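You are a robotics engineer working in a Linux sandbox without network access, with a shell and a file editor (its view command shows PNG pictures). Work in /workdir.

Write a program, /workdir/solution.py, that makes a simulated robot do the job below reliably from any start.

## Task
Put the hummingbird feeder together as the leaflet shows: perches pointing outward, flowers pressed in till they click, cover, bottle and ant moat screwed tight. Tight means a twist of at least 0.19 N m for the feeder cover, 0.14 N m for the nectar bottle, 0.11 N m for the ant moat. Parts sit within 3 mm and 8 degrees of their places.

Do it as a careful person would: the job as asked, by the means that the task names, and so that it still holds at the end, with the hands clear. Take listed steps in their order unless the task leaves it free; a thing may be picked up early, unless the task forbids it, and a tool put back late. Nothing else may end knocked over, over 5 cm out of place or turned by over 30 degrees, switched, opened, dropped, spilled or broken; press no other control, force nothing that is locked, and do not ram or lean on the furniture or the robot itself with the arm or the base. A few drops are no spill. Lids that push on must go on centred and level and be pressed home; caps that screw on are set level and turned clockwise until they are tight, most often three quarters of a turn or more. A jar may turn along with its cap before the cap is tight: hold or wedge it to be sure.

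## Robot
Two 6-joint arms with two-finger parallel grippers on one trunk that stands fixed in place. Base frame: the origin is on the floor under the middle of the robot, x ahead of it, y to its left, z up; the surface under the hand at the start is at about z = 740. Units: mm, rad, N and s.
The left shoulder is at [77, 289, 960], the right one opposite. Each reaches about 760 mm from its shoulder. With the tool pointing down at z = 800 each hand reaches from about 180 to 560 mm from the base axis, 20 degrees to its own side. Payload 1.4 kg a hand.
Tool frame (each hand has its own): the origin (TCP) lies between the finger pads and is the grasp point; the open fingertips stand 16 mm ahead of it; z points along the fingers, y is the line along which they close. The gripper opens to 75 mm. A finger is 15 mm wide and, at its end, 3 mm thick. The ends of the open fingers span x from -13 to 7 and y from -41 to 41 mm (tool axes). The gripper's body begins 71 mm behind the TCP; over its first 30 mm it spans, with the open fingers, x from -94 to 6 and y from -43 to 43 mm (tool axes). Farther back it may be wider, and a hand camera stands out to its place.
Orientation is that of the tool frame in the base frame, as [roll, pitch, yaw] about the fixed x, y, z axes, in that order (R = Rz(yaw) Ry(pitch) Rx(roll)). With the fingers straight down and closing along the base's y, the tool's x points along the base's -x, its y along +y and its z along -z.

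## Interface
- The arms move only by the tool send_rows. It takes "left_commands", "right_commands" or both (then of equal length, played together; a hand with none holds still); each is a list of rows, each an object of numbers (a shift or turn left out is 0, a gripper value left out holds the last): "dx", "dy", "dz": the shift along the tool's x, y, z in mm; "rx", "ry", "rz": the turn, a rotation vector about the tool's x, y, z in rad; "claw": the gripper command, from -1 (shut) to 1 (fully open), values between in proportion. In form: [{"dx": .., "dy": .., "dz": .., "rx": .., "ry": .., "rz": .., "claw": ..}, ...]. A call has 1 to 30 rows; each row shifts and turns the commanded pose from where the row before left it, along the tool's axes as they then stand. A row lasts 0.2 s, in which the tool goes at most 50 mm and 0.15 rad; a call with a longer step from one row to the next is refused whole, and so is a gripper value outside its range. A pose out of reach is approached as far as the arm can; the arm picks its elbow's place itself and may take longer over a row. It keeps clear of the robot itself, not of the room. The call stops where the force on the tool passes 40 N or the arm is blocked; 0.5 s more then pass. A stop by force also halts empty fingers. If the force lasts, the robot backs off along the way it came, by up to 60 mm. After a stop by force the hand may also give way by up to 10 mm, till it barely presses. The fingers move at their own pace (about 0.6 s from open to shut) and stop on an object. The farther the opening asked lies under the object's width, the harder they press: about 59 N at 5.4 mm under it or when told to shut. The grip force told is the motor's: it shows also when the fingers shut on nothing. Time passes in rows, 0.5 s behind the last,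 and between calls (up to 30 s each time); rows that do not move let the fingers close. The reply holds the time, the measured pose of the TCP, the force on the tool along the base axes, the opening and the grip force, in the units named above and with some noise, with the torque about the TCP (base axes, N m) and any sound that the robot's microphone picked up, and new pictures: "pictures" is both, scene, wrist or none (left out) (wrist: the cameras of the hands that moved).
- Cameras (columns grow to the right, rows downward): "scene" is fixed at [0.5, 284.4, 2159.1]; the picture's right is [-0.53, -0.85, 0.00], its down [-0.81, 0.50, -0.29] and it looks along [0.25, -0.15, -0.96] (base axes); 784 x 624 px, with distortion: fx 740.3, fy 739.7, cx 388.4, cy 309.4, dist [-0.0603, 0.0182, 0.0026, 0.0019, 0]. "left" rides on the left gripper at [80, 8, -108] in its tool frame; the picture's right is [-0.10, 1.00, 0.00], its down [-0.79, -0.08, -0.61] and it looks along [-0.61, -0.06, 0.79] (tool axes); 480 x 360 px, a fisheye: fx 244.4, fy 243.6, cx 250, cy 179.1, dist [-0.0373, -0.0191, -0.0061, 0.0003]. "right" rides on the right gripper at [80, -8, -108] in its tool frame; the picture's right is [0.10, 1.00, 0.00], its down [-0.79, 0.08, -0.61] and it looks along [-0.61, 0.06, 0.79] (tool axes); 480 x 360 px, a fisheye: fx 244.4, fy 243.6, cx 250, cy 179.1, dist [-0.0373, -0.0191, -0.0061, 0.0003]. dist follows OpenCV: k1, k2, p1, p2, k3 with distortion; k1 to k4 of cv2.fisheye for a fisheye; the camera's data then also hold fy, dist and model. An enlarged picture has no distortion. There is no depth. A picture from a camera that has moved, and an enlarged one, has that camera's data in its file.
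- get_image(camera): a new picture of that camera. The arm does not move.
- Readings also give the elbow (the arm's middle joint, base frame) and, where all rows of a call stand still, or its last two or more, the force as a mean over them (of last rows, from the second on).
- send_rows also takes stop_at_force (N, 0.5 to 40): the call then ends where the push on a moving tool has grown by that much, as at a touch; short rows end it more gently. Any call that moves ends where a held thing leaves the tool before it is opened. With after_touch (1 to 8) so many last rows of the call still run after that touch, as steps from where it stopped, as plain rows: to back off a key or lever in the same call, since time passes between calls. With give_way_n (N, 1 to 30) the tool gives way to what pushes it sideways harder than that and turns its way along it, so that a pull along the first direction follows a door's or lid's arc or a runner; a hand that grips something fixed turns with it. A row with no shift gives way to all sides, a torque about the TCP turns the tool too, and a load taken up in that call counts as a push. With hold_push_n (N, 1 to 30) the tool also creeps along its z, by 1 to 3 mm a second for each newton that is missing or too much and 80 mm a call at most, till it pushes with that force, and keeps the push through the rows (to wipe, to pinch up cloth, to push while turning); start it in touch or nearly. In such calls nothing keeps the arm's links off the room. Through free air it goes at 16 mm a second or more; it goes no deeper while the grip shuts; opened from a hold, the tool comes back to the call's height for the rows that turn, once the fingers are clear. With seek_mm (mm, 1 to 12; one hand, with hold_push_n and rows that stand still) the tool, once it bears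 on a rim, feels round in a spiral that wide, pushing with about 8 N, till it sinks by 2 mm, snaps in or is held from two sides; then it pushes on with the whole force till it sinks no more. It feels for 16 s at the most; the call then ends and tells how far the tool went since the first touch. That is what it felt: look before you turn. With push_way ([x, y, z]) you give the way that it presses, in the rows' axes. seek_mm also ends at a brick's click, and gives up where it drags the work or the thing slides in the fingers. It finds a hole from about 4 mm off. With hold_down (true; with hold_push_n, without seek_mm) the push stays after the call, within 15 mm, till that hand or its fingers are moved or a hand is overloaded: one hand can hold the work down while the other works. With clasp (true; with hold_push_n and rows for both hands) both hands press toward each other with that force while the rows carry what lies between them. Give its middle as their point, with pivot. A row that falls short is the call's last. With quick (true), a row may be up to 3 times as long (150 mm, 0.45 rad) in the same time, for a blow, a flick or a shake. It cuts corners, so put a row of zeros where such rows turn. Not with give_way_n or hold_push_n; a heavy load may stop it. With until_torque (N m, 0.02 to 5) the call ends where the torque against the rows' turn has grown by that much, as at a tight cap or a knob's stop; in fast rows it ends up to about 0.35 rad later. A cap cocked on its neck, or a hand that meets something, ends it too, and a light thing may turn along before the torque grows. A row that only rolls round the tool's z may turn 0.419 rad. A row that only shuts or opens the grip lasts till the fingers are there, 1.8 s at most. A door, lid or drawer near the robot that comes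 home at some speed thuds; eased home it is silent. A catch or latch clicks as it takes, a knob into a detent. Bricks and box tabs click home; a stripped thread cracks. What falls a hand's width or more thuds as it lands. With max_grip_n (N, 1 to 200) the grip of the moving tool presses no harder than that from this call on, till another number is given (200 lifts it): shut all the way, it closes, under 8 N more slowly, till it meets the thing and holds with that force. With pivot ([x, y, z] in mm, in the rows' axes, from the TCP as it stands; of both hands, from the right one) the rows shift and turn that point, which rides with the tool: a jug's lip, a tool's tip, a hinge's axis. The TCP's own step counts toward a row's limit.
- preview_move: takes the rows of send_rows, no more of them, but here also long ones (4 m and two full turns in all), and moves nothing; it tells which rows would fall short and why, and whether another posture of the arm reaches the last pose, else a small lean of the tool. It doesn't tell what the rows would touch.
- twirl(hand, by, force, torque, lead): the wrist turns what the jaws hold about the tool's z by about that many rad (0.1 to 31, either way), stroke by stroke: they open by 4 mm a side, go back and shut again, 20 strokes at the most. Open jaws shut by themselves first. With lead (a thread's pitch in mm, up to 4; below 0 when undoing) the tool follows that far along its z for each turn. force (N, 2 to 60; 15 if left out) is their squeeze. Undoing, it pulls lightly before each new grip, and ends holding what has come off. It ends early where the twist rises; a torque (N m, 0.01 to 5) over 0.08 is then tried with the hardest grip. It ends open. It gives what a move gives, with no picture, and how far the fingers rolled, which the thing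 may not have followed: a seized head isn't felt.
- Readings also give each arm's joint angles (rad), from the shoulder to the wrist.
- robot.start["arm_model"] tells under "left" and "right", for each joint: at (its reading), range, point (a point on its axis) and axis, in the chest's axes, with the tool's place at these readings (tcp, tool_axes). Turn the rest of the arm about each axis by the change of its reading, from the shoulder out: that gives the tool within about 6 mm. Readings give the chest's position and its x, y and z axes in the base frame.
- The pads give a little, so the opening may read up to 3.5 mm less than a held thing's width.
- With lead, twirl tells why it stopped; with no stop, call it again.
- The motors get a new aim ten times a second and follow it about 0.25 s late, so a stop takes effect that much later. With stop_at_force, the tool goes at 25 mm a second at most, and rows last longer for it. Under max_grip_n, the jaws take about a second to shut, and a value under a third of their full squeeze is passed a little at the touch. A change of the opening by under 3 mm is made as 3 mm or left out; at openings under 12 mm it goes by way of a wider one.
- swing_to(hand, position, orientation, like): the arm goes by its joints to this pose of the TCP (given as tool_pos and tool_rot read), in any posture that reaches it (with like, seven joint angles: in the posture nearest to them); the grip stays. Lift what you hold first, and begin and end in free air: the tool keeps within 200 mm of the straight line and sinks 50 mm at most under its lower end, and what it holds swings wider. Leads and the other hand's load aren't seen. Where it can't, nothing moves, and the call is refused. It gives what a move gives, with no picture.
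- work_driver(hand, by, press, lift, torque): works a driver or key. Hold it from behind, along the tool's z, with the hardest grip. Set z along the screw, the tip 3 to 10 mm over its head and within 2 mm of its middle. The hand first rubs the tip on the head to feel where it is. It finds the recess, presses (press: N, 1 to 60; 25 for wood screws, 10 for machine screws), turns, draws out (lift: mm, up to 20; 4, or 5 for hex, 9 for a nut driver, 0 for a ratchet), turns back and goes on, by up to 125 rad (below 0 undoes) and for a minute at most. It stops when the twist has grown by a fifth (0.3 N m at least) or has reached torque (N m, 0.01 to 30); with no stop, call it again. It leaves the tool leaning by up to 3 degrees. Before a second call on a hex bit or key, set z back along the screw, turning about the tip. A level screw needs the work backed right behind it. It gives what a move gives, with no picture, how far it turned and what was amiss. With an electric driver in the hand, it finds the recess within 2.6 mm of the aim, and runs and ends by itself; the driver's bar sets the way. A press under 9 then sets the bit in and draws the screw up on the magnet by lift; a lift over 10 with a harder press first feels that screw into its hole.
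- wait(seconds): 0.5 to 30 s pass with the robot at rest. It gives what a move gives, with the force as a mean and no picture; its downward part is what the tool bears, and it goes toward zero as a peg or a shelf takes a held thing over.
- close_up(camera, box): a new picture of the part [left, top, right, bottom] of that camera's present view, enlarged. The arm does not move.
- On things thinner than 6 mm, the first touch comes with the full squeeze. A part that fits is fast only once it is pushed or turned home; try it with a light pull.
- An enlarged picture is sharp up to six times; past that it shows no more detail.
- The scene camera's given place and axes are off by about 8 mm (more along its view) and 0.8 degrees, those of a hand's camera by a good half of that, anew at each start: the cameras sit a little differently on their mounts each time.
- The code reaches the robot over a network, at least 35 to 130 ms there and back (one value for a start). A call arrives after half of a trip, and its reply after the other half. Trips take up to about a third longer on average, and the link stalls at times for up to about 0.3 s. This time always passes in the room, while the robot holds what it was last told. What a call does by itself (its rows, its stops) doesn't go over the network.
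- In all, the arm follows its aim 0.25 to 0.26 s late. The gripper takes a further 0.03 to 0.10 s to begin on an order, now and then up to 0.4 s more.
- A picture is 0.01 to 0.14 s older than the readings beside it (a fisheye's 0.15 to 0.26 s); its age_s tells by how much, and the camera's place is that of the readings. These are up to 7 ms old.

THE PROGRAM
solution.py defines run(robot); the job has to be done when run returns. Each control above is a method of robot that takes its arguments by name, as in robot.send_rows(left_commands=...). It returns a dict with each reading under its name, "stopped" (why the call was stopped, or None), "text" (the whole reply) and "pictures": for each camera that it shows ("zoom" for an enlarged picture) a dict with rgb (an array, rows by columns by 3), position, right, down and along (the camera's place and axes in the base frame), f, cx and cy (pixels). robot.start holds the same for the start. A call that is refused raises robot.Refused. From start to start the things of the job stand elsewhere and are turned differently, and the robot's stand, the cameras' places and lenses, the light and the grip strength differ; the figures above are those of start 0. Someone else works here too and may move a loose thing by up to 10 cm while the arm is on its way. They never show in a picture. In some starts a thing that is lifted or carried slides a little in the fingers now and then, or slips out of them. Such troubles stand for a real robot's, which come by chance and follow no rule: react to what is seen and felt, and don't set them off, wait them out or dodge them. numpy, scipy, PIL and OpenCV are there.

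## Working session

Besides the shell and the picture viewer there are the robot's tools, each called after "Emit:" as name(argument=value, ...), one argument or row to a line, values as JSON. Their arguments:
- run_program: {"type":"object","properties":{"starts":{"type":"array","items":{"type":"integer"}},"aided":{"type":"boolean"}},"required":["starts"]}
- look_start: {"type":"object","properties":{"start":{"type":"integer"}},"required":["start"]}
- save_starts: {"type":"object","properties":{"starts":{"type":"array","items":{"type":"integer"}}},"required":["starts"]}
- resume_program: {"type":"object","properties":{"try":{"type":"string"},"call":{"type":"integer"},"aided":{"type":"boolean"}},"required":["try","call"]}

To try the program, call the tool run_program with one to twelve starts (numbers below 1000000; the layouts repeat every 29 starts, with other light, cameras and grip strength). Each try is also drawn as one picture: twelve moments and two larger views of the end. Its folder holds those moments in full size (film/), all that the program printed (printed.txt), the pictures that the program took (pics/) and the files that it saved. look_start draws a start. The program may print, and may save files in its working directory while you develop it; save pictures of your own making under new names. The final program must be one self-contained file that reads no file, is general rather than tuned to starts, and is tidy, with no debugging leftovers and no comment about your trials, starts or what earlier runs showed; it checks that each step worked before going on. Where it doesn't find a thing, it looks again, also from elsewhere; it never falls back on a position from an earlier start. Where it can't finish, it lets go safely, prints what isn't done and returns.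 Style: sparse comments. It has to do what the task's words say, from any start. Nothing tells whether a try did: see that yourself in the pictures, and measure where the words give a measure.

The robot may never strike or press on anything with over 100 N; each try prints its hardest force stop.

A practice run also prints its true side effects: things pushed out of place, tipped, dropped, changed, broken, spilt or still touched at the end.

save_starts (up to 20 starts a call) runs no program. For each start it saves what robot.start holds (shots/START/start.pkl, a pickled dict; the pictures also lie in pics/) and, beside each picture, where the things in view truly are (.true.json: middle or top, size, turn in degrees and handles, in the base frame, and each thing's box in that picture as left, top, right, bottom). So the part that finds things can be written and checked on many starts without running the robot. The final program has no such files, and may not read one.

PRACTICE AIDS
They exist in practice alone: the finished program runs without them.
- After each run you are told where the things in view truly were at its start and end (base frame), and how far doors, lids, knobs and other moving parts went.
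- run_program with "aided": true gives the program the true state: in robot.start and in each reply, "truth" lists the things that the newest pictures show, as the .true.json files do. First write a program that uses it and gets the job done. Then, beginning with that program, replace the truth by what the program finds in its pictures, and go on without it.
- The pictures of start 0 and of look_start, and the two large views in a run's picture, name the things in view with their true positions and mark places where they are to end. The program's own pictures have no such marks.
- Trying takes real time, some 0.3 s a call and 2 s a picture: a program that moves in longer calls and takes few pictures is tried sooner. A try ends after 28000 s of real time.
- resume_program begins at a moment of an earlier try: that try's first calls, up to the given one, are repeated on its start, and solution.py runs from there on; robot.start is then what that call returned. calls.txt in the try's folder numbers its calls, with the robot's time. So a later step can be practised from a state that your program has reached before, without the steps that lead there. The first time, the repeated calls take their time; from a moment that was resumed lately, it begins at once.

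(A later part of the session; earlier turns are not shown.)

```bash
cd /workdir/dev; cat src/f_room.py src/e_arm.py
```

```text
# ---------------------------------------------------------------- the room

def turns(tilts, step, spins=(0,), top=360):
    return [turn(Z, yaw) @ turn(Y, lean) @ turn(Z, spin) for lean in tilts
            for yaw in (np.arange(0, top, step) if lean % 180 else [0]) for spin in spins]


FLAT = (BASIN, COVER, BOARD, BLOCK)
PERCH_REST = 27.0
LIKELY = {BASIN: turns([0], 0, range(0, 72, 6)), COVER: turns([0], 0, range(0, 72, 12)),
          BOARD: turns([0], 0, range(0, 180, 6)), BLOCK: turns([0], 0, range(0, 180, 9)),
          PERCH: [turn(Z, yaw) @ turn(Y, pitch) @ turn(X, roll) for yaw in range(0, 360, 10)
                  for pitch, roll in ((PERCH_REST, 0), (0, 0), (-16, 73), (-16, -73), (5, 180))],
          FLOWER: turns((0, 22, 45, 68, 90, 124, 150, 180), 20, (0, 24, 48)),
          BOTTLE: turns((0, 90), 5), MOAT: turns((0, 80, 100), 12, range(0, 180, 45))}
USUAL_TILT = {BASIN: 0, COVER: 0, BOARD: 0, BLOCK: 0, PERCH: PERCH_REST, FLOWER: 0, BOTTLE: 90, MOAT: 90}
ANY_WAY, ALL_ROUND = turns(range(0, 181, 20), 20, range(0, 360, 24)), turns([0], 0, range(0, 360, 6))
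AREAS = {BASIN: (3000, 24000), COVER: (3000, 20000), BOARD: (7000, 48000), BLOCK: (2000, 14000),
         PERCH: (110, 1500), FLOWER: (110, 1200), MOAT: (450, 3600), BOTTLE: (150, 9000)}
SLIDES = [(x, 0, z, 0, pitch, 0) for x, z in ((0, 0), (4, 0), (-4, 0), (0, 4), (0, -4)) for pitch in (-12, 0, 12)]
CHEST = Convex(box((0, 171), (-425, 425), (700, 880)))


class Room:
    """What is known of the things on the table, and how to look at them and move among them."""

    def __init__(self, robot):
        self.robot, self.estimate = robot, Estimate()
        self.arms = [Arm(robot, side, self.estimate) for side in SIDE]
        data = robot.start['pictures']['scene']
        self.scene = Camera(self.estimate, 'scene', data, None, given_pose(data), variance(6, 6, 12, 0.7, 0.7, 0.7))
        shapes = [BASIN, COVER, BOARD, BLOCK, BOTTLE, MOAT] + [PERCH] * 5 + [FLOWER] * 5
        self.things = [Thing(self.estimate, shape) for shape in shapes]
        self.footprints = []
        self.basin, self.cover, self.board, self.block, self.bottle, self.moat = self.things[:6]

    def known(self, *without):
        return [thing for thing in self.things if thing.known and self.root(thing).known and thing not in without]

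    def holder(self, thing):
        return next((arm for arm in self.arms if arm.load is thing), None)

    def other(self, arm):
        return self.arms[arm is self.arms[0]]

    # Pictures

    def snap(self, camera, box=None):
        if box is None:
            data = self.robot.get_image(camera=camera.name)['pictures'][camera.name]
        else:
            data = self.robot.close_up(camera=camera.name, box=box)['pictures']['zoom']
        return Picture(data, camera, camera.balance)

    def zoom(self, camera, points, margin):
        """An enlarged picture that shows these points with a margin around them."""
        lens, seen = camera.lens, moved(inverse(camera.pose()), points)
        pixels, rim_width = lens.pixels(seen), (30 * lens.fisheye, 0)
        low, high = np.clip([pixels.min(0), pixels.max(0)], 0, lens.size)
        side = np.clip((high - low).max() + 2 * margin * lens.focal[0] / norm(seen).mean(), lens.size[0] / 7, 300)
        corner = np.clip((low + high - side) / 2, rim_width, lens.size - rim_width - side)
        return self.snap(camera, [int(v) for v in (*corner, *(corner + side))])

    def around(self, camera, *without):
        view = inverse(camera.pose())
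        return ([(thing.shape, view @ thing.pose()) for thing in self.known(*without)]
                + [(gripper(arm.opening), view @ arm.pose()) for arm in self.arms])

    def find_fingers(self, arm):
        """Finds where the camera truly sits on its hand, from the open fingers in its picture."""
        shape = Shape('fingers', 'black', fingers(arm.opening, ((0, 3), (2, 4)), 0))
        roots = Shape('roots', 'black', fingers(arm.opening + 1, ((3, 5), (4, 7))))
        picture = self.zoom(arm.camera, moved(arm.pose(), shape.corners[shape.corners[:, 2] > -15]), 22)
        poses = [inverse(MOUNT[arm.side]) @ shift(x, y, z) for x in (-5, 5) for y in (-5, 5) for z in (-5, 5)]
        spread = variance(6, 6, 6, 0.2, 0.2, 0.2)
        best = max((Match(shape, picture, pose, spread, [(roots, pose)], 30) for pose in poses),
                   key=lambda match: match.merit)
        best = Match(shape, picture, frame(poses[0][:3, :3], best.pose[:3, 3]), spread, [(roots, best.pose)], 8)
        print('fingers', arm.side, round(best.score, 2), best.merit, untwist(inverse(best.pose) @ inverse(MOUNT[arm.side])))  # DEV
        if best.score > 0.7:
            arm.camera.local = inverse(best.pose)
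        return best.score > 0.7

    def doubt(self, thing, slack):
        """Covariance for a thing that may have been pushed by about slack."""
        if thing.shape in FLAT and thing.parent is None:
            return variance(slack, slack, 0, 0, 0, slack)
        return variance(slack, slack, slack, 2 * slack, 2 * slack, 2 * slack)

    def root(self, thing):
        return self.root(thing.parent) if isinstance(thing.parent, Thing) else thing

    def parts(self, thing):
        return [part for part in self.things if part is not thing and self.root(part) is thing]

    def accept(self, camera, thing, match):
        for slack in (0, 2, 10):
            self.estimate.loosen(self.root(thing), self.doubt(self.root(thing), slack))
            news, surprise = self.estimate.weigh(camera, thing, match)
            if surprise < 35:
                break
        self.last = surprise, slack, match.score, match.merit  # DEV
        self.estimate.update(*news)

    def track(self, picture, thing):
        """Refines a thing's pose from a picture: True if it shows about where expected, None if it may, else False."""
        pose, _, spread = self.estimate.expect(picture.camera, thing)
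        spread = 4 * spread + variance(1, 1, 1, 1, 1, 1)
        scale = picture.focal[0] / norm(pose[:3, 3])
        reach = np.clip(scale * np.sqrt(np.trace(spread[:3, :3])), 6, 26)
        others = self.around(picture.camera, thing)
        match = Match(thing.shape, picture, pose, spread, others, reach)
        if self.holder(thing) and match.score < 0.78:
            hand, wide = pose @ inverse(thing.local), variance(3, 3, 3, 6, 6, 6)
            slid = max((Match(thing.shape, picture, hand @ twist(slide) @ thing.local, wide, others, 26) for slide in SLIDES),
                       key=lambda match: match.merit)
            match = slid if slid.score > match.score + 0.1 and slid.merit > match.merit + 6 else match
        self.last = match.score, match.merit  # DEV
        needed = 0.45 if self.holder(thing) else 0.55 if thing.parent else 0.65 if thing.shape.rings else 0.73
        if match.score < needed or match.hits < 22:
            return None if match.score > 0.42 or match.merit == -np.inf else False
        self.accept(picture.camera, thing, match)
        return True

    def recognise(self, picture, thing, place, ways=None):
        """The best match of a loose thing near a place, searched over the ways that it may lie."""
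        shape, eye = thing.shape, picture.camera.pose()
        parts = self.parts(thing)
        whole = shape.carrying([(part.shape, inverse(thing.pose()) @ part.pose(), part.fitted) for part in parts])
        poses, others = [], self.around(picture.camera, thing, *parts)
        for way in ways or (ALL_ROUND if parts else LIKELY[shape]):
            pose = shape.resting(way, place)
            rise = (moved(pose, shape.centre)[2] - place[2]) / (eye[2, 3] - place[2])
            poses.append(inverse(eye) @ shift(*(rise * (eye[:3, 3] - place))[:2]) @ pose)
        spread = variance(20, 20, 20, 2, 2, 10) if shape in FLAT else variance(20, 20, 20, 12, 12, 12)
        best = max(search(whole, picture, poses, spread, others),
                   key=lambda match: match.merit - 4 * (abs(tilt(eye @ match.pose) - USUAL_TILT[shape]) > 6))
        if (thing.known or parts) and best.score > 0.5:
            pose = shape.nearest(best.pose, inverse(eye) @ thing.pose())
            alike = pose @ shape.symmetries[:None if parts else 1]
            matches = [Match(whole, picture, pose, spread, others, 3) for pose in alike]
            best = max(matches, key=lambda match: match.merit + 8 * (match is matches[0]))
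        foot = moved(eye @ best.pose, shape.corners)[:, 2].min() - TABLE
        doubt = 12 + 0.04 * norm(best.pose[:3, 3])
        self.last = best.score, best.merit, foot  # DEV
        needed = 0.6 if parts else 0.65 if shape.rings else 0.75
        if best.score > needed and best.merit > 20 and -doubt < foot < doubt + 35 * (shape not in FLAT):
            return best

    def adopt(self, camera, thing, match):
        """Takes a match as the thing's pose, afresh unless it agrees with what was known."""
        pose = camera.pose() @ match.pose
        afresh = not thing.known or self.estimate.weigh(camera, thing, match)[1] > 60
        if afresh:
            if thing.shape in FLAT:
                self.lay(thing, pose, 50, 30)
            else:
                thing.hang(None, pose, variance(50, 50, 50, 30, 30, 30))
            thing.known = True
        self.accept(camera, thing, match)
        if afresh and thing.shape not in FLAT:
            self.rest(thing, camera)

    def lay(self, thing, pose, slack, swing):
        thing.hang(None, shift(z=TABLE - pose[2, 3]) @ levelled(pose), variance(slack, slack, 0.2, 0.05, 0.05, swing))

    def turned(self, picture, thing):
        """Finds how a part has turned on its seat."""
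        pose, others = inverse(picture.camera.pose()) @ thing.pose(), self.around(picture.camera, thing)
        best = max((Match(thing.shape, picture, pose @ turn(Z, angle), variance(1, 1, 2, 1, 1, 6), others, 14)
                    for angle in range(-36, 36, 8)), key=lambda match: match.merit)
        thing.local = thing.local @ turn(Z, untwist(inverse(pose) @ best.pose)[5])
        self.track(picture, thing)

    def rest(self, thing, camera):
        """A loose thing lies on the table, unless it is seen against something that could bear it."""
        eye, place = camera.pose()[:3, 3], thing.middle()
        height = place[2] - thing.corners()[:, 2].min()
        places = eye + np.outer((TABLE + height + np.array([0, 25]) - eye[2]) / (place - eye)[2], place - eye)
        for other in self.known():
            corners = moved(inverse(other.pose()), places) * (1, 1, 0) + (0, 0, 5)
            if other.shape in FLAT and other.shape.pieces[0].distance(corners, 20) < 10:
                return self.estimate.ground(thing, TABLE + 10, 8)
        self.estimate.ground(thing, TABLE, 0.7)

    def spots(self, picture, thing):
        """Places where a wide picture has the thing's colour and nothing known accounts for it."""
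        shape, eye = thing.shape, picture.camera.pose()
        taken = np.zeros(picture.size[::-1], np.uint8)
        for other, pose in self.around(picture.camera, thing):
            if other.colour == shape.colour:
                picture.paint(other.pieces, pose, taken)
        mask = picture.colour('ring' if shape.rings else shape.colour)[1].astype(np.uint8)
        mask &= 1 - cv2.dilate(taken, np.ones((9, 9)))
        if shape.rings:
            _, labels, stats, _ = cv2.connectedComponentsWithStats(mask)
            mask &= stats[labels, 2:4].max(-1) >= 12
            span = 45 * picture.focal[0] / (eye[2, 3] - TABLE)
            mask = cv2.morphologyEx(mask, cv2.MORPH_CLOSE, np.ones((int(span) | 1,) * 2))
        _, _, stats, centres = cv2.connectedComponentsWithStats(mask)
        places = []
        for area, centre in zip(stats[1:, cv2.CC_STAT_AREA], centres[1:]):
            ray = eye[:3, :3] @ picture.ray(centre) if area > 12 else np.zeros(3)
            if ray[2] < -0.4:
                run = (TABLE + min(shape.centre[2], 28) + 4 - eye[2, 3]) / ray[2]
                if AREAS[shape][0] < area * (run / picture.focal[0]) ** 2 < AREAS[shape][1]:
                    places.append(eye[:3, 3] + run * ray)
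        return places

    def reach_of(self, place):
        return min(norm(place[:2] - arm.shoulder[:2, 3]) for arm in self.arms)

    def discover(self, wide, things, wanted, limit=3):
        """Looks closely where a wide picture may show things; wanted rates places, and those below 1 are tried."""
        failed = []
        for thing in things:
            places = [place for place in self.spots(wide, thing) if wanted(place) < 1 and place[0] > 170
                      and not any(shape is thing.shape and norm(place - spot) < 8 for shape, spot in failed)]
            for place in sorted(places, key=wanted)[:limit]:
                picture = self.zoom(wide.camera, place[None], thing.shape.radius * 1.25 + 12)
                match = self.recognise(picture, thing, place)
                if not match and wide.camera.arm and thing.shape in (PERCH, FLOWER, MOAT):
                    match = self.recognise(picture, thing, place, ANY_WAY)
                print('   discover', wide.camera.name, thing.shape.name, place.round(), np.round(self.last, 2), bool(match))  # DEV
                if match:
                    self.adopt(wide.camera, thing, match)
                    break
                failed.append((thing.shape, place))

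    def scan(self, things, wanted):
        """Searches the view of the scene camera; the pale bottle shows only in enlarged tiles."""
        self.discover(self.snap(self.scene), [thing for thing in things if thing is not self.bottle], wanted)
        tiles = np.array([(x, y, TABLE + 40) for x in (370, 620) for y in (-500, -250, 0, 250, 500)], float)
        for place in sorted(tiles, key=lambda place: norm(place - (520, -250, TABLE))):
            if self.bottle in things and not self.bottle.known:
                self.discover(self.zoom(self.scene, place[None], 175), [self.bottle], wanted)

    def look(self, arm, thing, points=None, margin=6):
        """Takes a close picture of a thing, or of points near it, and refines its pose."""
        spread = self.estimate.expect(arm.camera, thing)[2]
        margin += min(50, 2 * np.sqrt(np.trace(spread[:3, :3])))
        picture = self.zoom(arm.camera, thing.corners() if points is None else points, margin)
        seen = self.track(picture, thing)
        if thing is self.basin and self.cover.fitted:
            seen = self.track(picture, self.cover) or seen
        if not seen and thing.parent is None:
            match = self.recognise(picture, thing, thing.middle())
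            if match:
                self.adopt(arm.camera, thing, match)
                seen = True
        print('   look', self.robot.n, arm.side, thing.shape.name, seen, np.round(self.last, 2), thing.middle().round(1), tilt(thing.pose()).round(1))  # DEV
        return seen

    # Room to move

    def ground(self):
        """Axes and bounds of the rectangle around all places where things were found: that much is table."""
        yaw = np.degrees(np.arctan2(*self.board.pose()[1::-1, 0])) if self.board.known else 0
        axes = turn(Z, 45 - (yaw + 45) % 90)[:2, :2]
        points = np.vstack(self.footprints)[:, :2] @ axes.T
        return axes, points.min(0), points.max(0)

    def obstacles(self, arm, *without, parked=False):
        """Points on all that the arm may meet, balls that fill the other arm, and the x where the leaflet may stand."""
        other = self.other(arm)
        pose = self.home(other) if parked else other.pose()
        things = [moved(thing.pose(), thing.shape.surface) for thing in self.known(arm.load, *without)]
        back = max([620] + [points[:, 0].max() for points in self.footprints])
        return np.vstack(things + [moved(pose, gripper(other.opening).surface)]), other.body(other.solve(pose)[0]), back

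    def clearance(self, arm, pose, opening, obstacles, load=None, limit=25.0):
        """The least distance from the hand at a pose, and from a load (shape, pose in the hand), to anything."""
        points, balls, back = obstacles
        hand = gripper(opening)
        corners, body = moved(pose, hand.corners), arm.body(arm.solve(pose)[0])
        least = min(CHEST.distance(moved(pose, hand.surface), limit), corners[:, 2].min() - TABLE, body[:, 2].min() - 45 - TABLE,
                    (back + 35 + 0.2 * (corners[:, 2] - TABLE) - corners[:, 0]).min(),
                    norm(balls[:, None] - body).min() - 100, norm(balls[:, None] - corners).min() - 60)
        high = points[points[:, 2] > body[-12:, 2].min() - 45 - limit]
        least = min(least, norm(high[:, None] - body[-12:]).min(initial=np.inf) - 45)
        for shape, place in [(hand, pose)] + ([(load[0], pose @ load[1])] if load else []):
            near = moved(inverse(place), points[np.square(points - moved(place, shape.centre)) @ np.ones(3) < (shape.radius + limit) ** 2])
            least = min([least] + [piece.distance(near, limit) for piece in shape.pieces])
        return least

    def route(self, arm, goal, opening):
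        """Tool poses from here to a goal: the lowest of some arches that stays clear, or else a detour."""
        obstacles, start = self.obstacles(arm), arm.pose()
        load = (arm.load.shape, arm.load.local) if arm.load else None
        width = max(opening, arm.opening)

        def room(pose):
            foot = moved(pose @ load[1], load[0].corners)[:, 2].min() - TABLE if load else np.inf
            return min(foot, self.clearance(arm, pose, width, obstacles, load))

        def raised(pose, height):
            inward = unit(arm.shoulder[:2, 3] - pose[:2, 3])
            for pull, lean in ((0, 0), (0, 8), (0, -8), (0.3, 0), (0, 16), (0, -16), (0.3, 16), (0.7, 0), (0.7, 25), (1.2, 0), (1.2, 35)):
                tipped = twist(np.array([0, 0, 0, -inward[1], inward[0], 0]) * lean) @ pose
                via = frame(tipped[:3, :3], pose[:3, 3] + (*(pull * height * inward), height))
                if arm.solve(via)[1] > 2:
                    return via
            return raised(pose, height - 20) if height > 20 else pose

        def detours():
            low, chance = min(start[2, 3], goal[2, 3]), np.random.default_rng(0)
            arches = []
            for height in (0, 25, 55, 90, 130, 180, 240, 300):
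                arches.append([raised(pose, max(0, low + height - pose[2, 3])) for pose in (start, goal)])
                yield arches[-1]
            for first, last in arches[::2]:
                yield first, self.home(arm), last
            for first, last in arches * 25:
                middle = arm.true_pose(arm.solve(np.array([first, last]))[0].mean(0) + chance.normal(0, 22, 6))
                if best[0] < -3 and arm.solve(middle)[1] > 4:
                    yield first, middle, last

        ends, best = (room(start), room(goal)), (-np.inf, None)
        for vias in detours():
            path = self.sweep(arm, [start, *vias, goal], 22.0 if load else 32.0)
            spare = np.inf
            for pose in path:
                needed = min(16, *(0.6 * min(end, 15) - 1 + 0.2 * gap(pose, place)[0]
                                   for end, place in zip(ends, (start, goal))))
                spare = min(spare, room(pose) - needed)
                if spare < min(0, best[0]):
                    break
            if spare >= 0:
                return path
            best = max(best, (spare, path), key=lambda pair: pair[0])
        if best[0] < -8:
            raise Setback('no clear way was found')
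        return best[1]

    def sweep(self, arm, poses, pace):
        path = []
        for a, b in zip(poses, poses[1:]):
            first, last = arm.solve(a)[0], arm.solve(b)[0]
            fine = arm.true_pose(np.linspace(first, last, 11))
            steps = np.array([gap(c, d) for c, d in zip(fine, fine[1:])]).max(0) * 10
            count = int(np.ceil(max(steps[0] / pace, steps[1] / 6.5) - 0.01))
            path += list(arm.true_pose(np.linspace(first, last, count + 1)[1:]))
        return path or poses[-1:]

    def travel(self, arm, goal, opening=None):
        arm.go(self.route(arm, goal, arm.opening if opening is None else opening), opening)
        if gap(arm.pose(), goal)[0] > 8:
            arm.go(arm.straight(goal))

    def home(self, arm):
        return pointing_down((270, 470 * SIDE[arm.side], 985), 35 * SIDE[arm.side], 10)

    def viewpoints(self, arm, place, distances, floor=TABLE + 50):
        """Tool poses that show a place in the free part of the camera's picture."""
        heading = np.degrees(np.arctan2(*(place[:2] - arm.shoulder[:2, 3])[::-1]))
        sight = turn(X, 18)[:3, 2]
        poses = []
        for distance, yaw, lean, roll in itertools.product(distances, (-60, -30, 0, 30, 60), (-15, 0, 15, 30), (-40, 0, 40)):
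            pose = pointing_down((0, 0, 0), heading + yaw, lean, roll)
            poses.append(shift(*(place - moved(pose @ arm.camera.local, distance * sight))) @ pose)
        poses = np.array(poses)
        return poses[(arm.solve(poses)[1] > 8) & (poses[:, 2, 3] > floor) & (poses[:, 0, 3] > 190)]
# -------------------------------------------------------------------- arms

WOBBLE = variance(0.6, 0.6, 0.6, 0.12, 0.12, 0.12)
RUN_UP = np.array([0.95, 0.8, 0.9, 1.5, 1.0, 2.0])
ROW_KEYS = ('dx', 'dy', 'dz', 'rx', 'ry', 'rz')


class Arm:
    """One arm. Goals are true poses; the readings and commands are off from them."""

    def __init__(self, robot, side, estimate):
        self.robot, self.side, self.estimate = robot, side, estimate
        self.shoulder = shift(60, 300 * SIDE[side], 960)
        self.base = Node(estimate, None, self.shoulder, variance(5, 4, 5, 0.4, 0.7, 0.3))
        self.joints = Joints(estimate, self.base)
        self.flange = Node(estimate, self.joints, np.eye(4), variance(1.5, 1, 1.5, 0.3, 0.3, 0.3))
        self.hand = Node(estimate, self.flange, np.eye(4), WOBBLE)
        data = robot.start['pictures'][side]
        self.camera = Camera(estimate, side, data, self.hand, MOUNT[side], np.zeros((6, 6)))
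        self.camera.arm = self
        self.reading = self.load = self.hold = None
        self.sounds = ''
        self.take(robot.start)

    def take(self, reply):
        self.reply, self.opening = reply, reply[self.side + '_gripper_width']
        self.sounds += ''.join(line for line in reply['text'].splitlines() if line.startswith('heard'))
        rotation = Rotation.from_euler('xyz', reply[self.side + '_tool_rot']).as_matrix()
        reading = frame(rotation, reply[self.side + '_tool_pos'])
        if self.reading is not None:
            distance, angle = gap(self.reading, reading)
            keep = np.exp(-distance / 400 - angle / 60 - 0.15)
            self.hand.local = twist(untwist(self.hand.local) * keep)
            self.estimate.loosen(self.hand, WOBBLE * (1 - keep ** 2), keep)
        self.reading = reading
        self.joints.note(joint_angles(inverse(self.shoulder) @ reading)[0])

    def pose(self):
        return self.hand.pose()

    def solve(self, poses):
        """True joint angles for true tool poses, and the degrees to spare at the tightest limit."""
        angles, stretch = joint_angles(inverse(self.base.local) @ poses @ inverse(self.flange.local @ self.hand.local))
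        read = angles - self.joints.errors[:6]
        return angles, np.minimum(np.minimum(read - LOWEST, HIGHEST - read).min(-1), stretch * 0.8)

    def true_pose(self, angles):
        return self.base.local @ links(angles)[-1] @ self.flange.local @ self.hand.local

    def to_reading(self, pose):
        angles = self.solve(pose)[0]
        return self.shoulder @ links(angles - self.joints.error(angles - self.joints.error(angles)))[-1]

    def send(self, steps, opening=None, **options):
        rows = [dict(zip(ROW_KEYS, map(float, [*step[:3], *np.radians(step[3:])]))) for step in steps]
        if opening is not None:
            rows[0]['claw'] = float(np.clip(opening / 37.5 - 1, -1, 1))
        for first in range(0, len(rows), 30):
            self.take(self.robot.send_rows(**{self.side + '_commands': rows[first:first + 30]}, **options))
            if self.reply['stopped']:
                return self.reply['stopped']
            if 'short by' in self.reply['text'] and not options:
                return 'out of reach'

    def follow(self, path, opening=None, rest=3, **options):
        self.joints.swing(self.solve(np.array([self.pose(), *path]))[0][:, 0])
        readings = [self.reading] + [self.to_reading(pose) for pose in path]
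        steps = [untwist(inverse(a) @ b) for a, b in zip(readings, readings[1:])]
        return self.send(steps + [np.zeros(6)] * rest, opening, **options)

    def straight(self, goal, pace=15.0):
        start = self.pose()
        step = untwist(inverse(start) @ goal)
        count = int(max(norm(step[:3]) / pace, norm(step[3:]) / 5)) + 1
        return [start @ twist(step * (i + 1) / count) for i in range(count)]

    def line(self, goal, pace=15.0, **options):
        return self.follow(self.straight(goal, pace), **options)

    def go(self, path, opening=None, **options):
        stopped = self.follow(path, opening, **options)
        if stopped:
            raise Setback(f'the {self.side} arm was stopped: {stopped}')

    def approach(self, goal, start, within=0.8, tries=4, aim=None):
        """Comes to a pose from start; aim looks and renews the goal.

        Friction leaves the same error after the same run-up, so another run makes up for it.
        """
        end = self.solve(goal)[0]
        lead = self.solve(start)[0] - end
        signs = np.array(list(itertools.product((-1, 1), repeat=6)))
        leads = np.where(abs(lead) < RUN_UP, np.where(abs(lead) < RUN_UP / 4, signs, np.sign(lead)) * RUN_UP, lead)
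        lead = leads[norm(self.true_pose(end + leads)[:, :3, 3] - start[:3, 3]).argmin()]
        miss = np.zeros(6)
        for count in range(tries):
            end = self.solve(goal @ twist(miss * 0.35 * (count > 1)))[0]
            run = list(self.true_pose(end + np.outer([1, 1, 0.7, 0.4, 0.15, 0], lead)))
            self.go(self.straight(run[0]) + run[1:], rest=2)
            goal = aim() if aim else goal
            miss = untwist(inverse(goal) @ self.pose())
            if norm(goal[:3, :3] @ miss[:3] * (1, 1, 0.4)) < within * (1 + 0.15 * count) and norm(miss[3:]) < 1.5:
                return

    def down(self):
        """The way to command, in the tool's axes, that truly leads down."""
        way = (inverse(self.reading) @ self.to_reading(shift(z=-10) @ self.pose()))[:3, 3]
        return [float(v) for v in unit(way)]

    def push(self, force, rows=6, **options):
        return self.send([np.zeros(6)] * rows, hold_push_n=force, push_way=self.down(), **options)

    def grip(self, opening, force=200):
        self.send([np.zeros(6)], opening, max_grip_n=force)

    def holds(self):
        return abs(self.opening - self.hold.width) < 4.5

    def body(self, angles=None):
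        """Centres of 45 mm balls that fill the arm from the elbow to the wrist."""
        frames = self.joints.frames if angles is None else links(angles)
        spine = np.array([frames[1][:3, 3], frames[2][:3, 3], moved(frames[2], (-60, 0, 60)),
                          frames[3][:3, 3], frames[4][:3, 3]])
        return moved(self.base.local, np.linspace(spine[:-1], spine[1:], 6)[1:].reshape(-1, 3))
```

```bash
cd /workdir/dev; cat src/b_shapes.py src/d_estimate.py
```

```text
# ------------------------------------------------------------------ shapes

def lathe(profile, sides=32, centre=(0, 0)):
    angle = np.arange(sides) * 2 * np.pi / sides
    ring = np.c_[np.cos(angle), np.sin(angle)] * 2 / (1 + np.cos(np.pi / sides))
    return np.vstack([np.c_[centre + radius * ring, np.full(sides, z)] for radius, z in profile])


def box(xs, ys, zs):
    return np.array(list(itertools.product(xs, ys, zs)), float)


def rod(start, end, radius, sides=12):
    along = np.subtract(end, start)
    axes = np.linalg.svd(along[None])[2][::-1].T
    axes[:, 2] = unit(along)
    return moved(frame(axes, start), lathe([(radius, 0), (radius, norm(along))], sides))


def fivefold(points):
    return [moved(turn(Z, angle), points) for angle in FIFTHS]


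class Convex:
    def __init__(self, corners, colour=None):
        self.corners, self.colour = corners, colour
        self.low, self.high = corners.min(0), corners.max(0)
        self.centre, self.radius = (self.low + self.high) / 2, norm(self.high - self.low) / 2
        hull = ConvexHull(corners)
        self.faces, self.planes = corners[hull.simplices], np.unique(hull.equations.round(4), axis=0)

    def entry(self, eye, rays):
        """How many of their lengths the rays run before they enter."""
        slope = rays @ self.planes[:, :3].T
        run = -(self.planes[:, :3] @ eye + self.planes[:, 3]) / np.where(slope == 0, 1e-12, slope)
        near, far = np.where(slope < 0, run, -np.inf).max(1), np.where(slope < 0, np.inf, run).min(1)
        return np.where((0 < near) & (near < far), near, np.inf)

    def distance(self, points, limit):
        inside = (points > self.low - limit) & (points < self.high + limit)
        near = points[inside[:, 0] & inside[:, 1] & inside[:, 2]]
        return (near @ self.planes[:, :3].T + self.planes[:, 3]).max(1).min(initial=limit)

    def surface(self, spacing):
        points = [self.corners]
        for face in self.faces:
            count = int(norm(face - np.roll(face, 1, 0)).max() / spacing * 1.5) + 1
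            a, b = np.nonzero(np.tri(count + 1))
            points.append(np.c_[count - a, a - b, b] @ face / count)
        points = np.vstack(points)
        return points[np.unique((points / spacing).round(), axis=0, return_index=True)[1]]


class Shape:
    """Convex pieces, with the dark holes and red rings drawn on them."""

    def __init__(self, name, colour, pieces, holes=(), rings=(), pale=(), folds=1, spacing=3.0):
        self.name, self.colour, self.holes, self.rings = name, colour, list(holes), rings
        self.symmetries = turn(Z, np.arange(folds) * 360 / folds)
        self.pieces = [Convex(p, colour) for p in pieces] + [Convex(p, 'pale') for p in pale]
        self.corners = np.vstack([piece.corners for piece in self.pieces])
        self.centre = (self.corners.min(0) + self.corners.max(0)) / 2
        self.radius = norm(self.corners - self.centre).max()
        self.hull = self.corners[ConvexHull(self.corners).vertices]
        self.spacing = spacing

    def surface(self):
        return np.vstack([piece.surface(self.spacing) for piece in self.pieces])

    def carrying(self, parts):
        """A copy that includes other shapes, given with their poses on this one and whether their turn is known."""
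        whole = copy.copy(self)
        whole.pieces = self.pieces + [Convex(moved(pose, piece.corners), piece.colour)
                                      for shape, pose, _ in parts for piece in shape.pieces]
        whole.holes = self.holes + [moved(pose, hole) for shape, pose, sure in parts if sure for hole in shape.holes]
        return whole

    def nearest(self, pose, other):
        """Of the poses that look just like pose, the one most like other."""
        alike = pose @ self.symmetries
        return alike[(alike[:, :3, :3] * other[:3, :3]).sum((1, 2)).argmax()]

    def resting(self, pose, place, floor=TABLE):
        """The shape, turned as pose, with its middle over place and its foot on the floor."""
        corners = self.corners @ pose[:3, :3].T
        middle = pose[:2, :3] @ self.centre
        return frame(pose[:3, :3], (*(place[:2] - middle), floor - corners[:, 2].min()))


LUG_RADIUS, LUG_TOP = 74.3, 15.25
PORT_RADIUS, COVER_FACE, SOCKET_TOP = 43.5, 11.9, 29.2
PEG, STEM = 11.73, 8.2
MOAT_RING = [(7.75 * np.cos(a), 0, 56 + 7.75 * np.sin(a)) for a in np.arange(13) * np.pi / 6]

BASIN = Shape('basin', 'red',
              [lathe([(58.55, 0), (58.55, 27.4)], 48)] + fivefold(box((54, 87), (-9.75, 9.75), (0, LUG_TOP))),
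              fivefold(box((LUG_RADIUS - 4.1, LUG_RADIUS + 4.1), (-5.06, 5.06), [LUG_TOP])), folds=5, spacing=4)
COVER = Shape('cover', 'red',
              [lathe([(64.2, 0), (64.2, 9.9), (62.2, COVER_FACE)], 48), lathe([(16.9, COVER_FACE), (16.9, SOCKET_TOP)])],
              fivefold(lathe([(4.1, COVER_FACE)], 16, (PORT_RADIUS, 0))) + [lathe([(13.3, SOCKET_TOP)], 24)],
              folds=5, spacing=4)
PERCH = Shape('perch', 'green',
              [box((-6.63, 11.78), (-7.65, 7.65), (0, 13.3)), box((-3.57, 3.57), (-4.59, 4.59), (-PEG, 0)),
               rod((11.78, 0, 7.75), (35.95, 0, 7.75), 2.68), rod((35.95, -17.4, 7.75), (35.95, 17.4, 7.75), 2.68)], spacing=2)
FLOWER = Shape('flower', 'yellow',
               [lathe([(6.82, 0), (6.82, 11.3), (5.55, 12.6)], 20), lathe([(3, -STEM), (3.6, 0.6 - STEM), (3.6, 0)], 16)]
               + fivefold(lathe([(6.3, 0), (6.3, 2.4)], 20, (7.68, 0))), [lathe([(1.55, 12.6)], 12)], folds=5, spacing=2)
BOTTLE = Shape('bottle', 'red', [lathe([(2.65, 162.6), (2.65, 172.3), (1.9, 173.4)], 12), lathe([(11.8, 158), (11.8, 162.6)], 20)],
               rings=[(27.75, 67.2), (27.75, 95.4), (27.75, 123.4)], folds=72, spacing=5,
               pale=[lathe([(13, 0), (13, 23.8)]), lathe([(13, 23.8), (23.9, 30.7), (27, 38.6), (27.7, 48.3), (27.7, 146.2),
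                                                          (23.8, 154.3), (11, 157.9)])])
MOAT = Shape('moat', 'red',
             [lathe([(13.8, 0), (13.8, 12)]), lathe([(20.8, 12), (22.1, 14.7), (22.1, 34.8)]), rod((0, 0, 34.8), (0, 0, 48.3), 2.2)]
             + [rod(a, b, 1.72, 6) for a, b in zip(MOAT_RING, MOAT_RING[1:])], folds=2)
BOARD = Shape('board', 'wood', [box((-134, 134), (-64.4, 64.4), (1, 19.3))], folds=2, spacing=5)
BLOCK = Shape('block', 'wood', [box((-49.3, 49.3), (-44.3, 44.3), (2, 29.5))], [lathe([(13.4, 29.5)], 24)], folds=2, spacing=5)

# Sections through a finger: z, front x, back x, outer y, inner y.
FINGER = ((16, 4.9, -6.8, 2.5, 0), (15, 5.9, -7.8, 2.7, 0), (-10, 5.4, -27.7, 7.5, 0.5), (-28, 6.3, -45.7, 14.2, 2.1),
          (-42, 6.1, -68, 20.5, 2), (-50, 7, -92, 24, 0), (-64, 7, -92, 24, 0))
MOUNT = {'left': frame(cv2.Rodrigues(np.array([-0.4955, -0.5472, 1.6019]))[0], (79.8, 8, -108.1)),
         'right': frame(cv2.Rodrigues(np.array([-0.5334, -0.4834, 1.4164]))[0], (79.8, -8, -108.8))}


def fingers(opening, spans=((0, 3), (2, 4), (3, 5), (4, 7)), fullness=0.5):
    return [np.array([(x, side * (opening / 2 + y), z) for z, front, back, outer, inner in FINGER[first:last]
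                      for x, y in ((front, inner), (back, inner), (front, outer),
                                   (front - 3 + fullness * (back - front), outer))])
            for side in (1, -1) for first, last in spans]


def gripper(opening):
    return gripper_shape(round(opening))


@functools.cache
def gripper_shape(opening):
    body = [box((-97, 12), (-46, 46), (-100, -59)), lathe([(38, -175), (38, -100)], 10, (-44, 0)),
            box((68, 100), (-22, 22), (-132, -101)), box((0, 75), (-14, 14), (-140, -108))]
    return Shape('gripper', 'black', fingers(opening) + body, spacing=20)
# -------------------------------------------------------------- estimation

def variance(*spreads):
    return np.diag(np.square(spreads, dtype=float))


class Estimate:
    """One Kalman filter over the errors of both arms and the poses of all things."""

    def __init__(self):
        self.nodes, self.cov = [], np.zeros((0, 0))

    def enrol(self, node, spread):
        self.nodes.append(node)
        self.cov = np.pad(self.cov, (0, len(spread)))
        node.slot = slice(len(self.cov) - len(spread), len(self.cov))
        self.loosen(node, spread)

    def loosen(self, node, spread, keep=1.0):
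        self.cov[node.slot] *= keep
        self.cov[:, node.slot] *= keep
        self.cov[node.slot, node.slot] += spread

    def expect(self, base, node):
        """Pose of a node in a base's frame, how it depends on the state, and its covariance."""
        pose = node.pose()
        slope = adjoint(inverse(pose)) @ (node.slope() - base.slope())
        return inverse(base.pose()) @ pose, slope, slope @ self.cov @ slope.T

    def update(self, slope, info, evidence):
        reach = self.cov @ slope.T
        gain = reach @ np.linalg.inv(np.eye(6) + info @ slope @ reach)
        self.cov -= gain @ info @ reach.T
        self.cov = (self.cov + self.cov.T) / 2
        step = gain @ evidence
        for node in self.nodes:
            node.correct(step[node.slot])

    def ground(self, thing, height, spread):
        """Tells that a thing's lowest point lies at about this height."""
        foot = thing.corners()[thing.corners()[:, 2].argmin()]
        info = np.diag([0, 0, spread ** -2, 0, 0, 0])
        self.update(adjoint(shift(*-foot)) @ thing.slope(), info, info[2] * (height - foot[2]))

    def weigh(self, camera, thing, match):
        """What a match says beyond the expected pose, and how surprising that is."""
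        expected, slope, spread = self.expect(camera, thing)
        sight = (0.003 if thing.shape.radius > 50 else 0.01) * (1 if camera.arm else 4) * inverse(match.pose)[:3, 3]
        floor = variance(0.1, 0.1, 0.1, 0.15, 0.15, 0.15)
        floor[:3, :3] += np.outer(sight, sight)
        soften = np.linalg.inv(np.eye(6) + match.info @ floor)
        info = soften @ match.info
        evidence = soften @ (match.info @ untwist(inverse(expected) @ match.pose) - match.pull)
        surprise = evidence @ np.linalg.solve(info + info @ spread @ info + 1e-4 * np.eye(6), evidence)
        return (slope, info, evidence), surprise


class Node:
    """A frame that hangs on a parent, or on the room."""

    def __init__(self, estimate, parent, local, spread):
        self.estimate, self.parent, self.local = estimate, parent, local
        estimate.enrol(self, spread)

    def pose(self):
        return self.parent.pose() @ self.local if self.parent else self.local

    def slope(self):
        slope = self.parent.slope() if self.parent else np.zeros((6, len(self.estimate.cov)))
        slope[:, self.slot] += adjoint(self.pose()) @ self.freedom()
        return slope

    def freedom(self):
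        return np.eye(6)

    def correct(self, step):
        self.local = self.local @ twist(step)

    def hang(self, parent, pose, spread):
        self.parent, self.local = parent, inverse(parent.pose()) @ pose if parent else pose
        self.estimate.loosen(self, spread, keep=0.0)


class Joints(Node):
    """The arm's chain: each joint has an offset and sags under gravity, but the first trails by its play instead."""

    def __init__(self, estimate, parent):
        super().__init__(estimate, parent, np.eye(4), variance(1, 1, 1, 2.5, 2.5, 2.5, 0.05, 0.03, 0.15, 0.2, 0.25, 0.1))
        self.errors = np.array([0, 0, 0, 0, 0, 0, 0.15, 0.04, 0.08, 0.45, 0.14, 0.0])
        self.read, self.trail = np.zeros(6), 0.0

    def loads(self, read):
        return np.r_[self.trail, weight_torques(read)[1:]]

    def error(self, read):
        return self.errors[:6] + self.errors[6:] * self.loads(read)

    def swing(self, angles):
        for step in np.diff(angles):
            self.trail = np.clip(self.trail - step / 0.35, -1, 1)

    def note(self, read):
        self.read, self.torques = read, self.loads(read)
        self.correct(0)

    def correct(self, step):
        self.errors += step
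        self.frames = links(self.read + self.errors[:6] + self.errors[6:] * self.torques)
        self.local = self.frames[-1]

    def freedom(self):
        back = inverse(self.local)
        axes = np.array([adjoint(back @ link)[:, 3 + axis] for link, (axis, _) in zip(self.frames, JOINTS)]).T
        return np.c_[axes, axes * self.torques]


class Camera(Node):
    def __init__(self, estimate, name, data, parent, local, spread):
        super().__init__(estimate, parent, local, spread)
        self.name, self.lens, self.balance, self.arm = name, Lens(data), white_balance(data['rgb']), None


class Thing(Node):
    def __init__(self, estimate, shape):
        super().__init__(estimate, None, np.eye(4), np.eye(6))
        self.shape, self.known, self.fitted, self.failures = shape, False, False, 0

    def middle(self):
        return moved(self.pose(), self.shape.centre)

    def corners(self):
        return moved(self.pose(), self.shape.corners)
```

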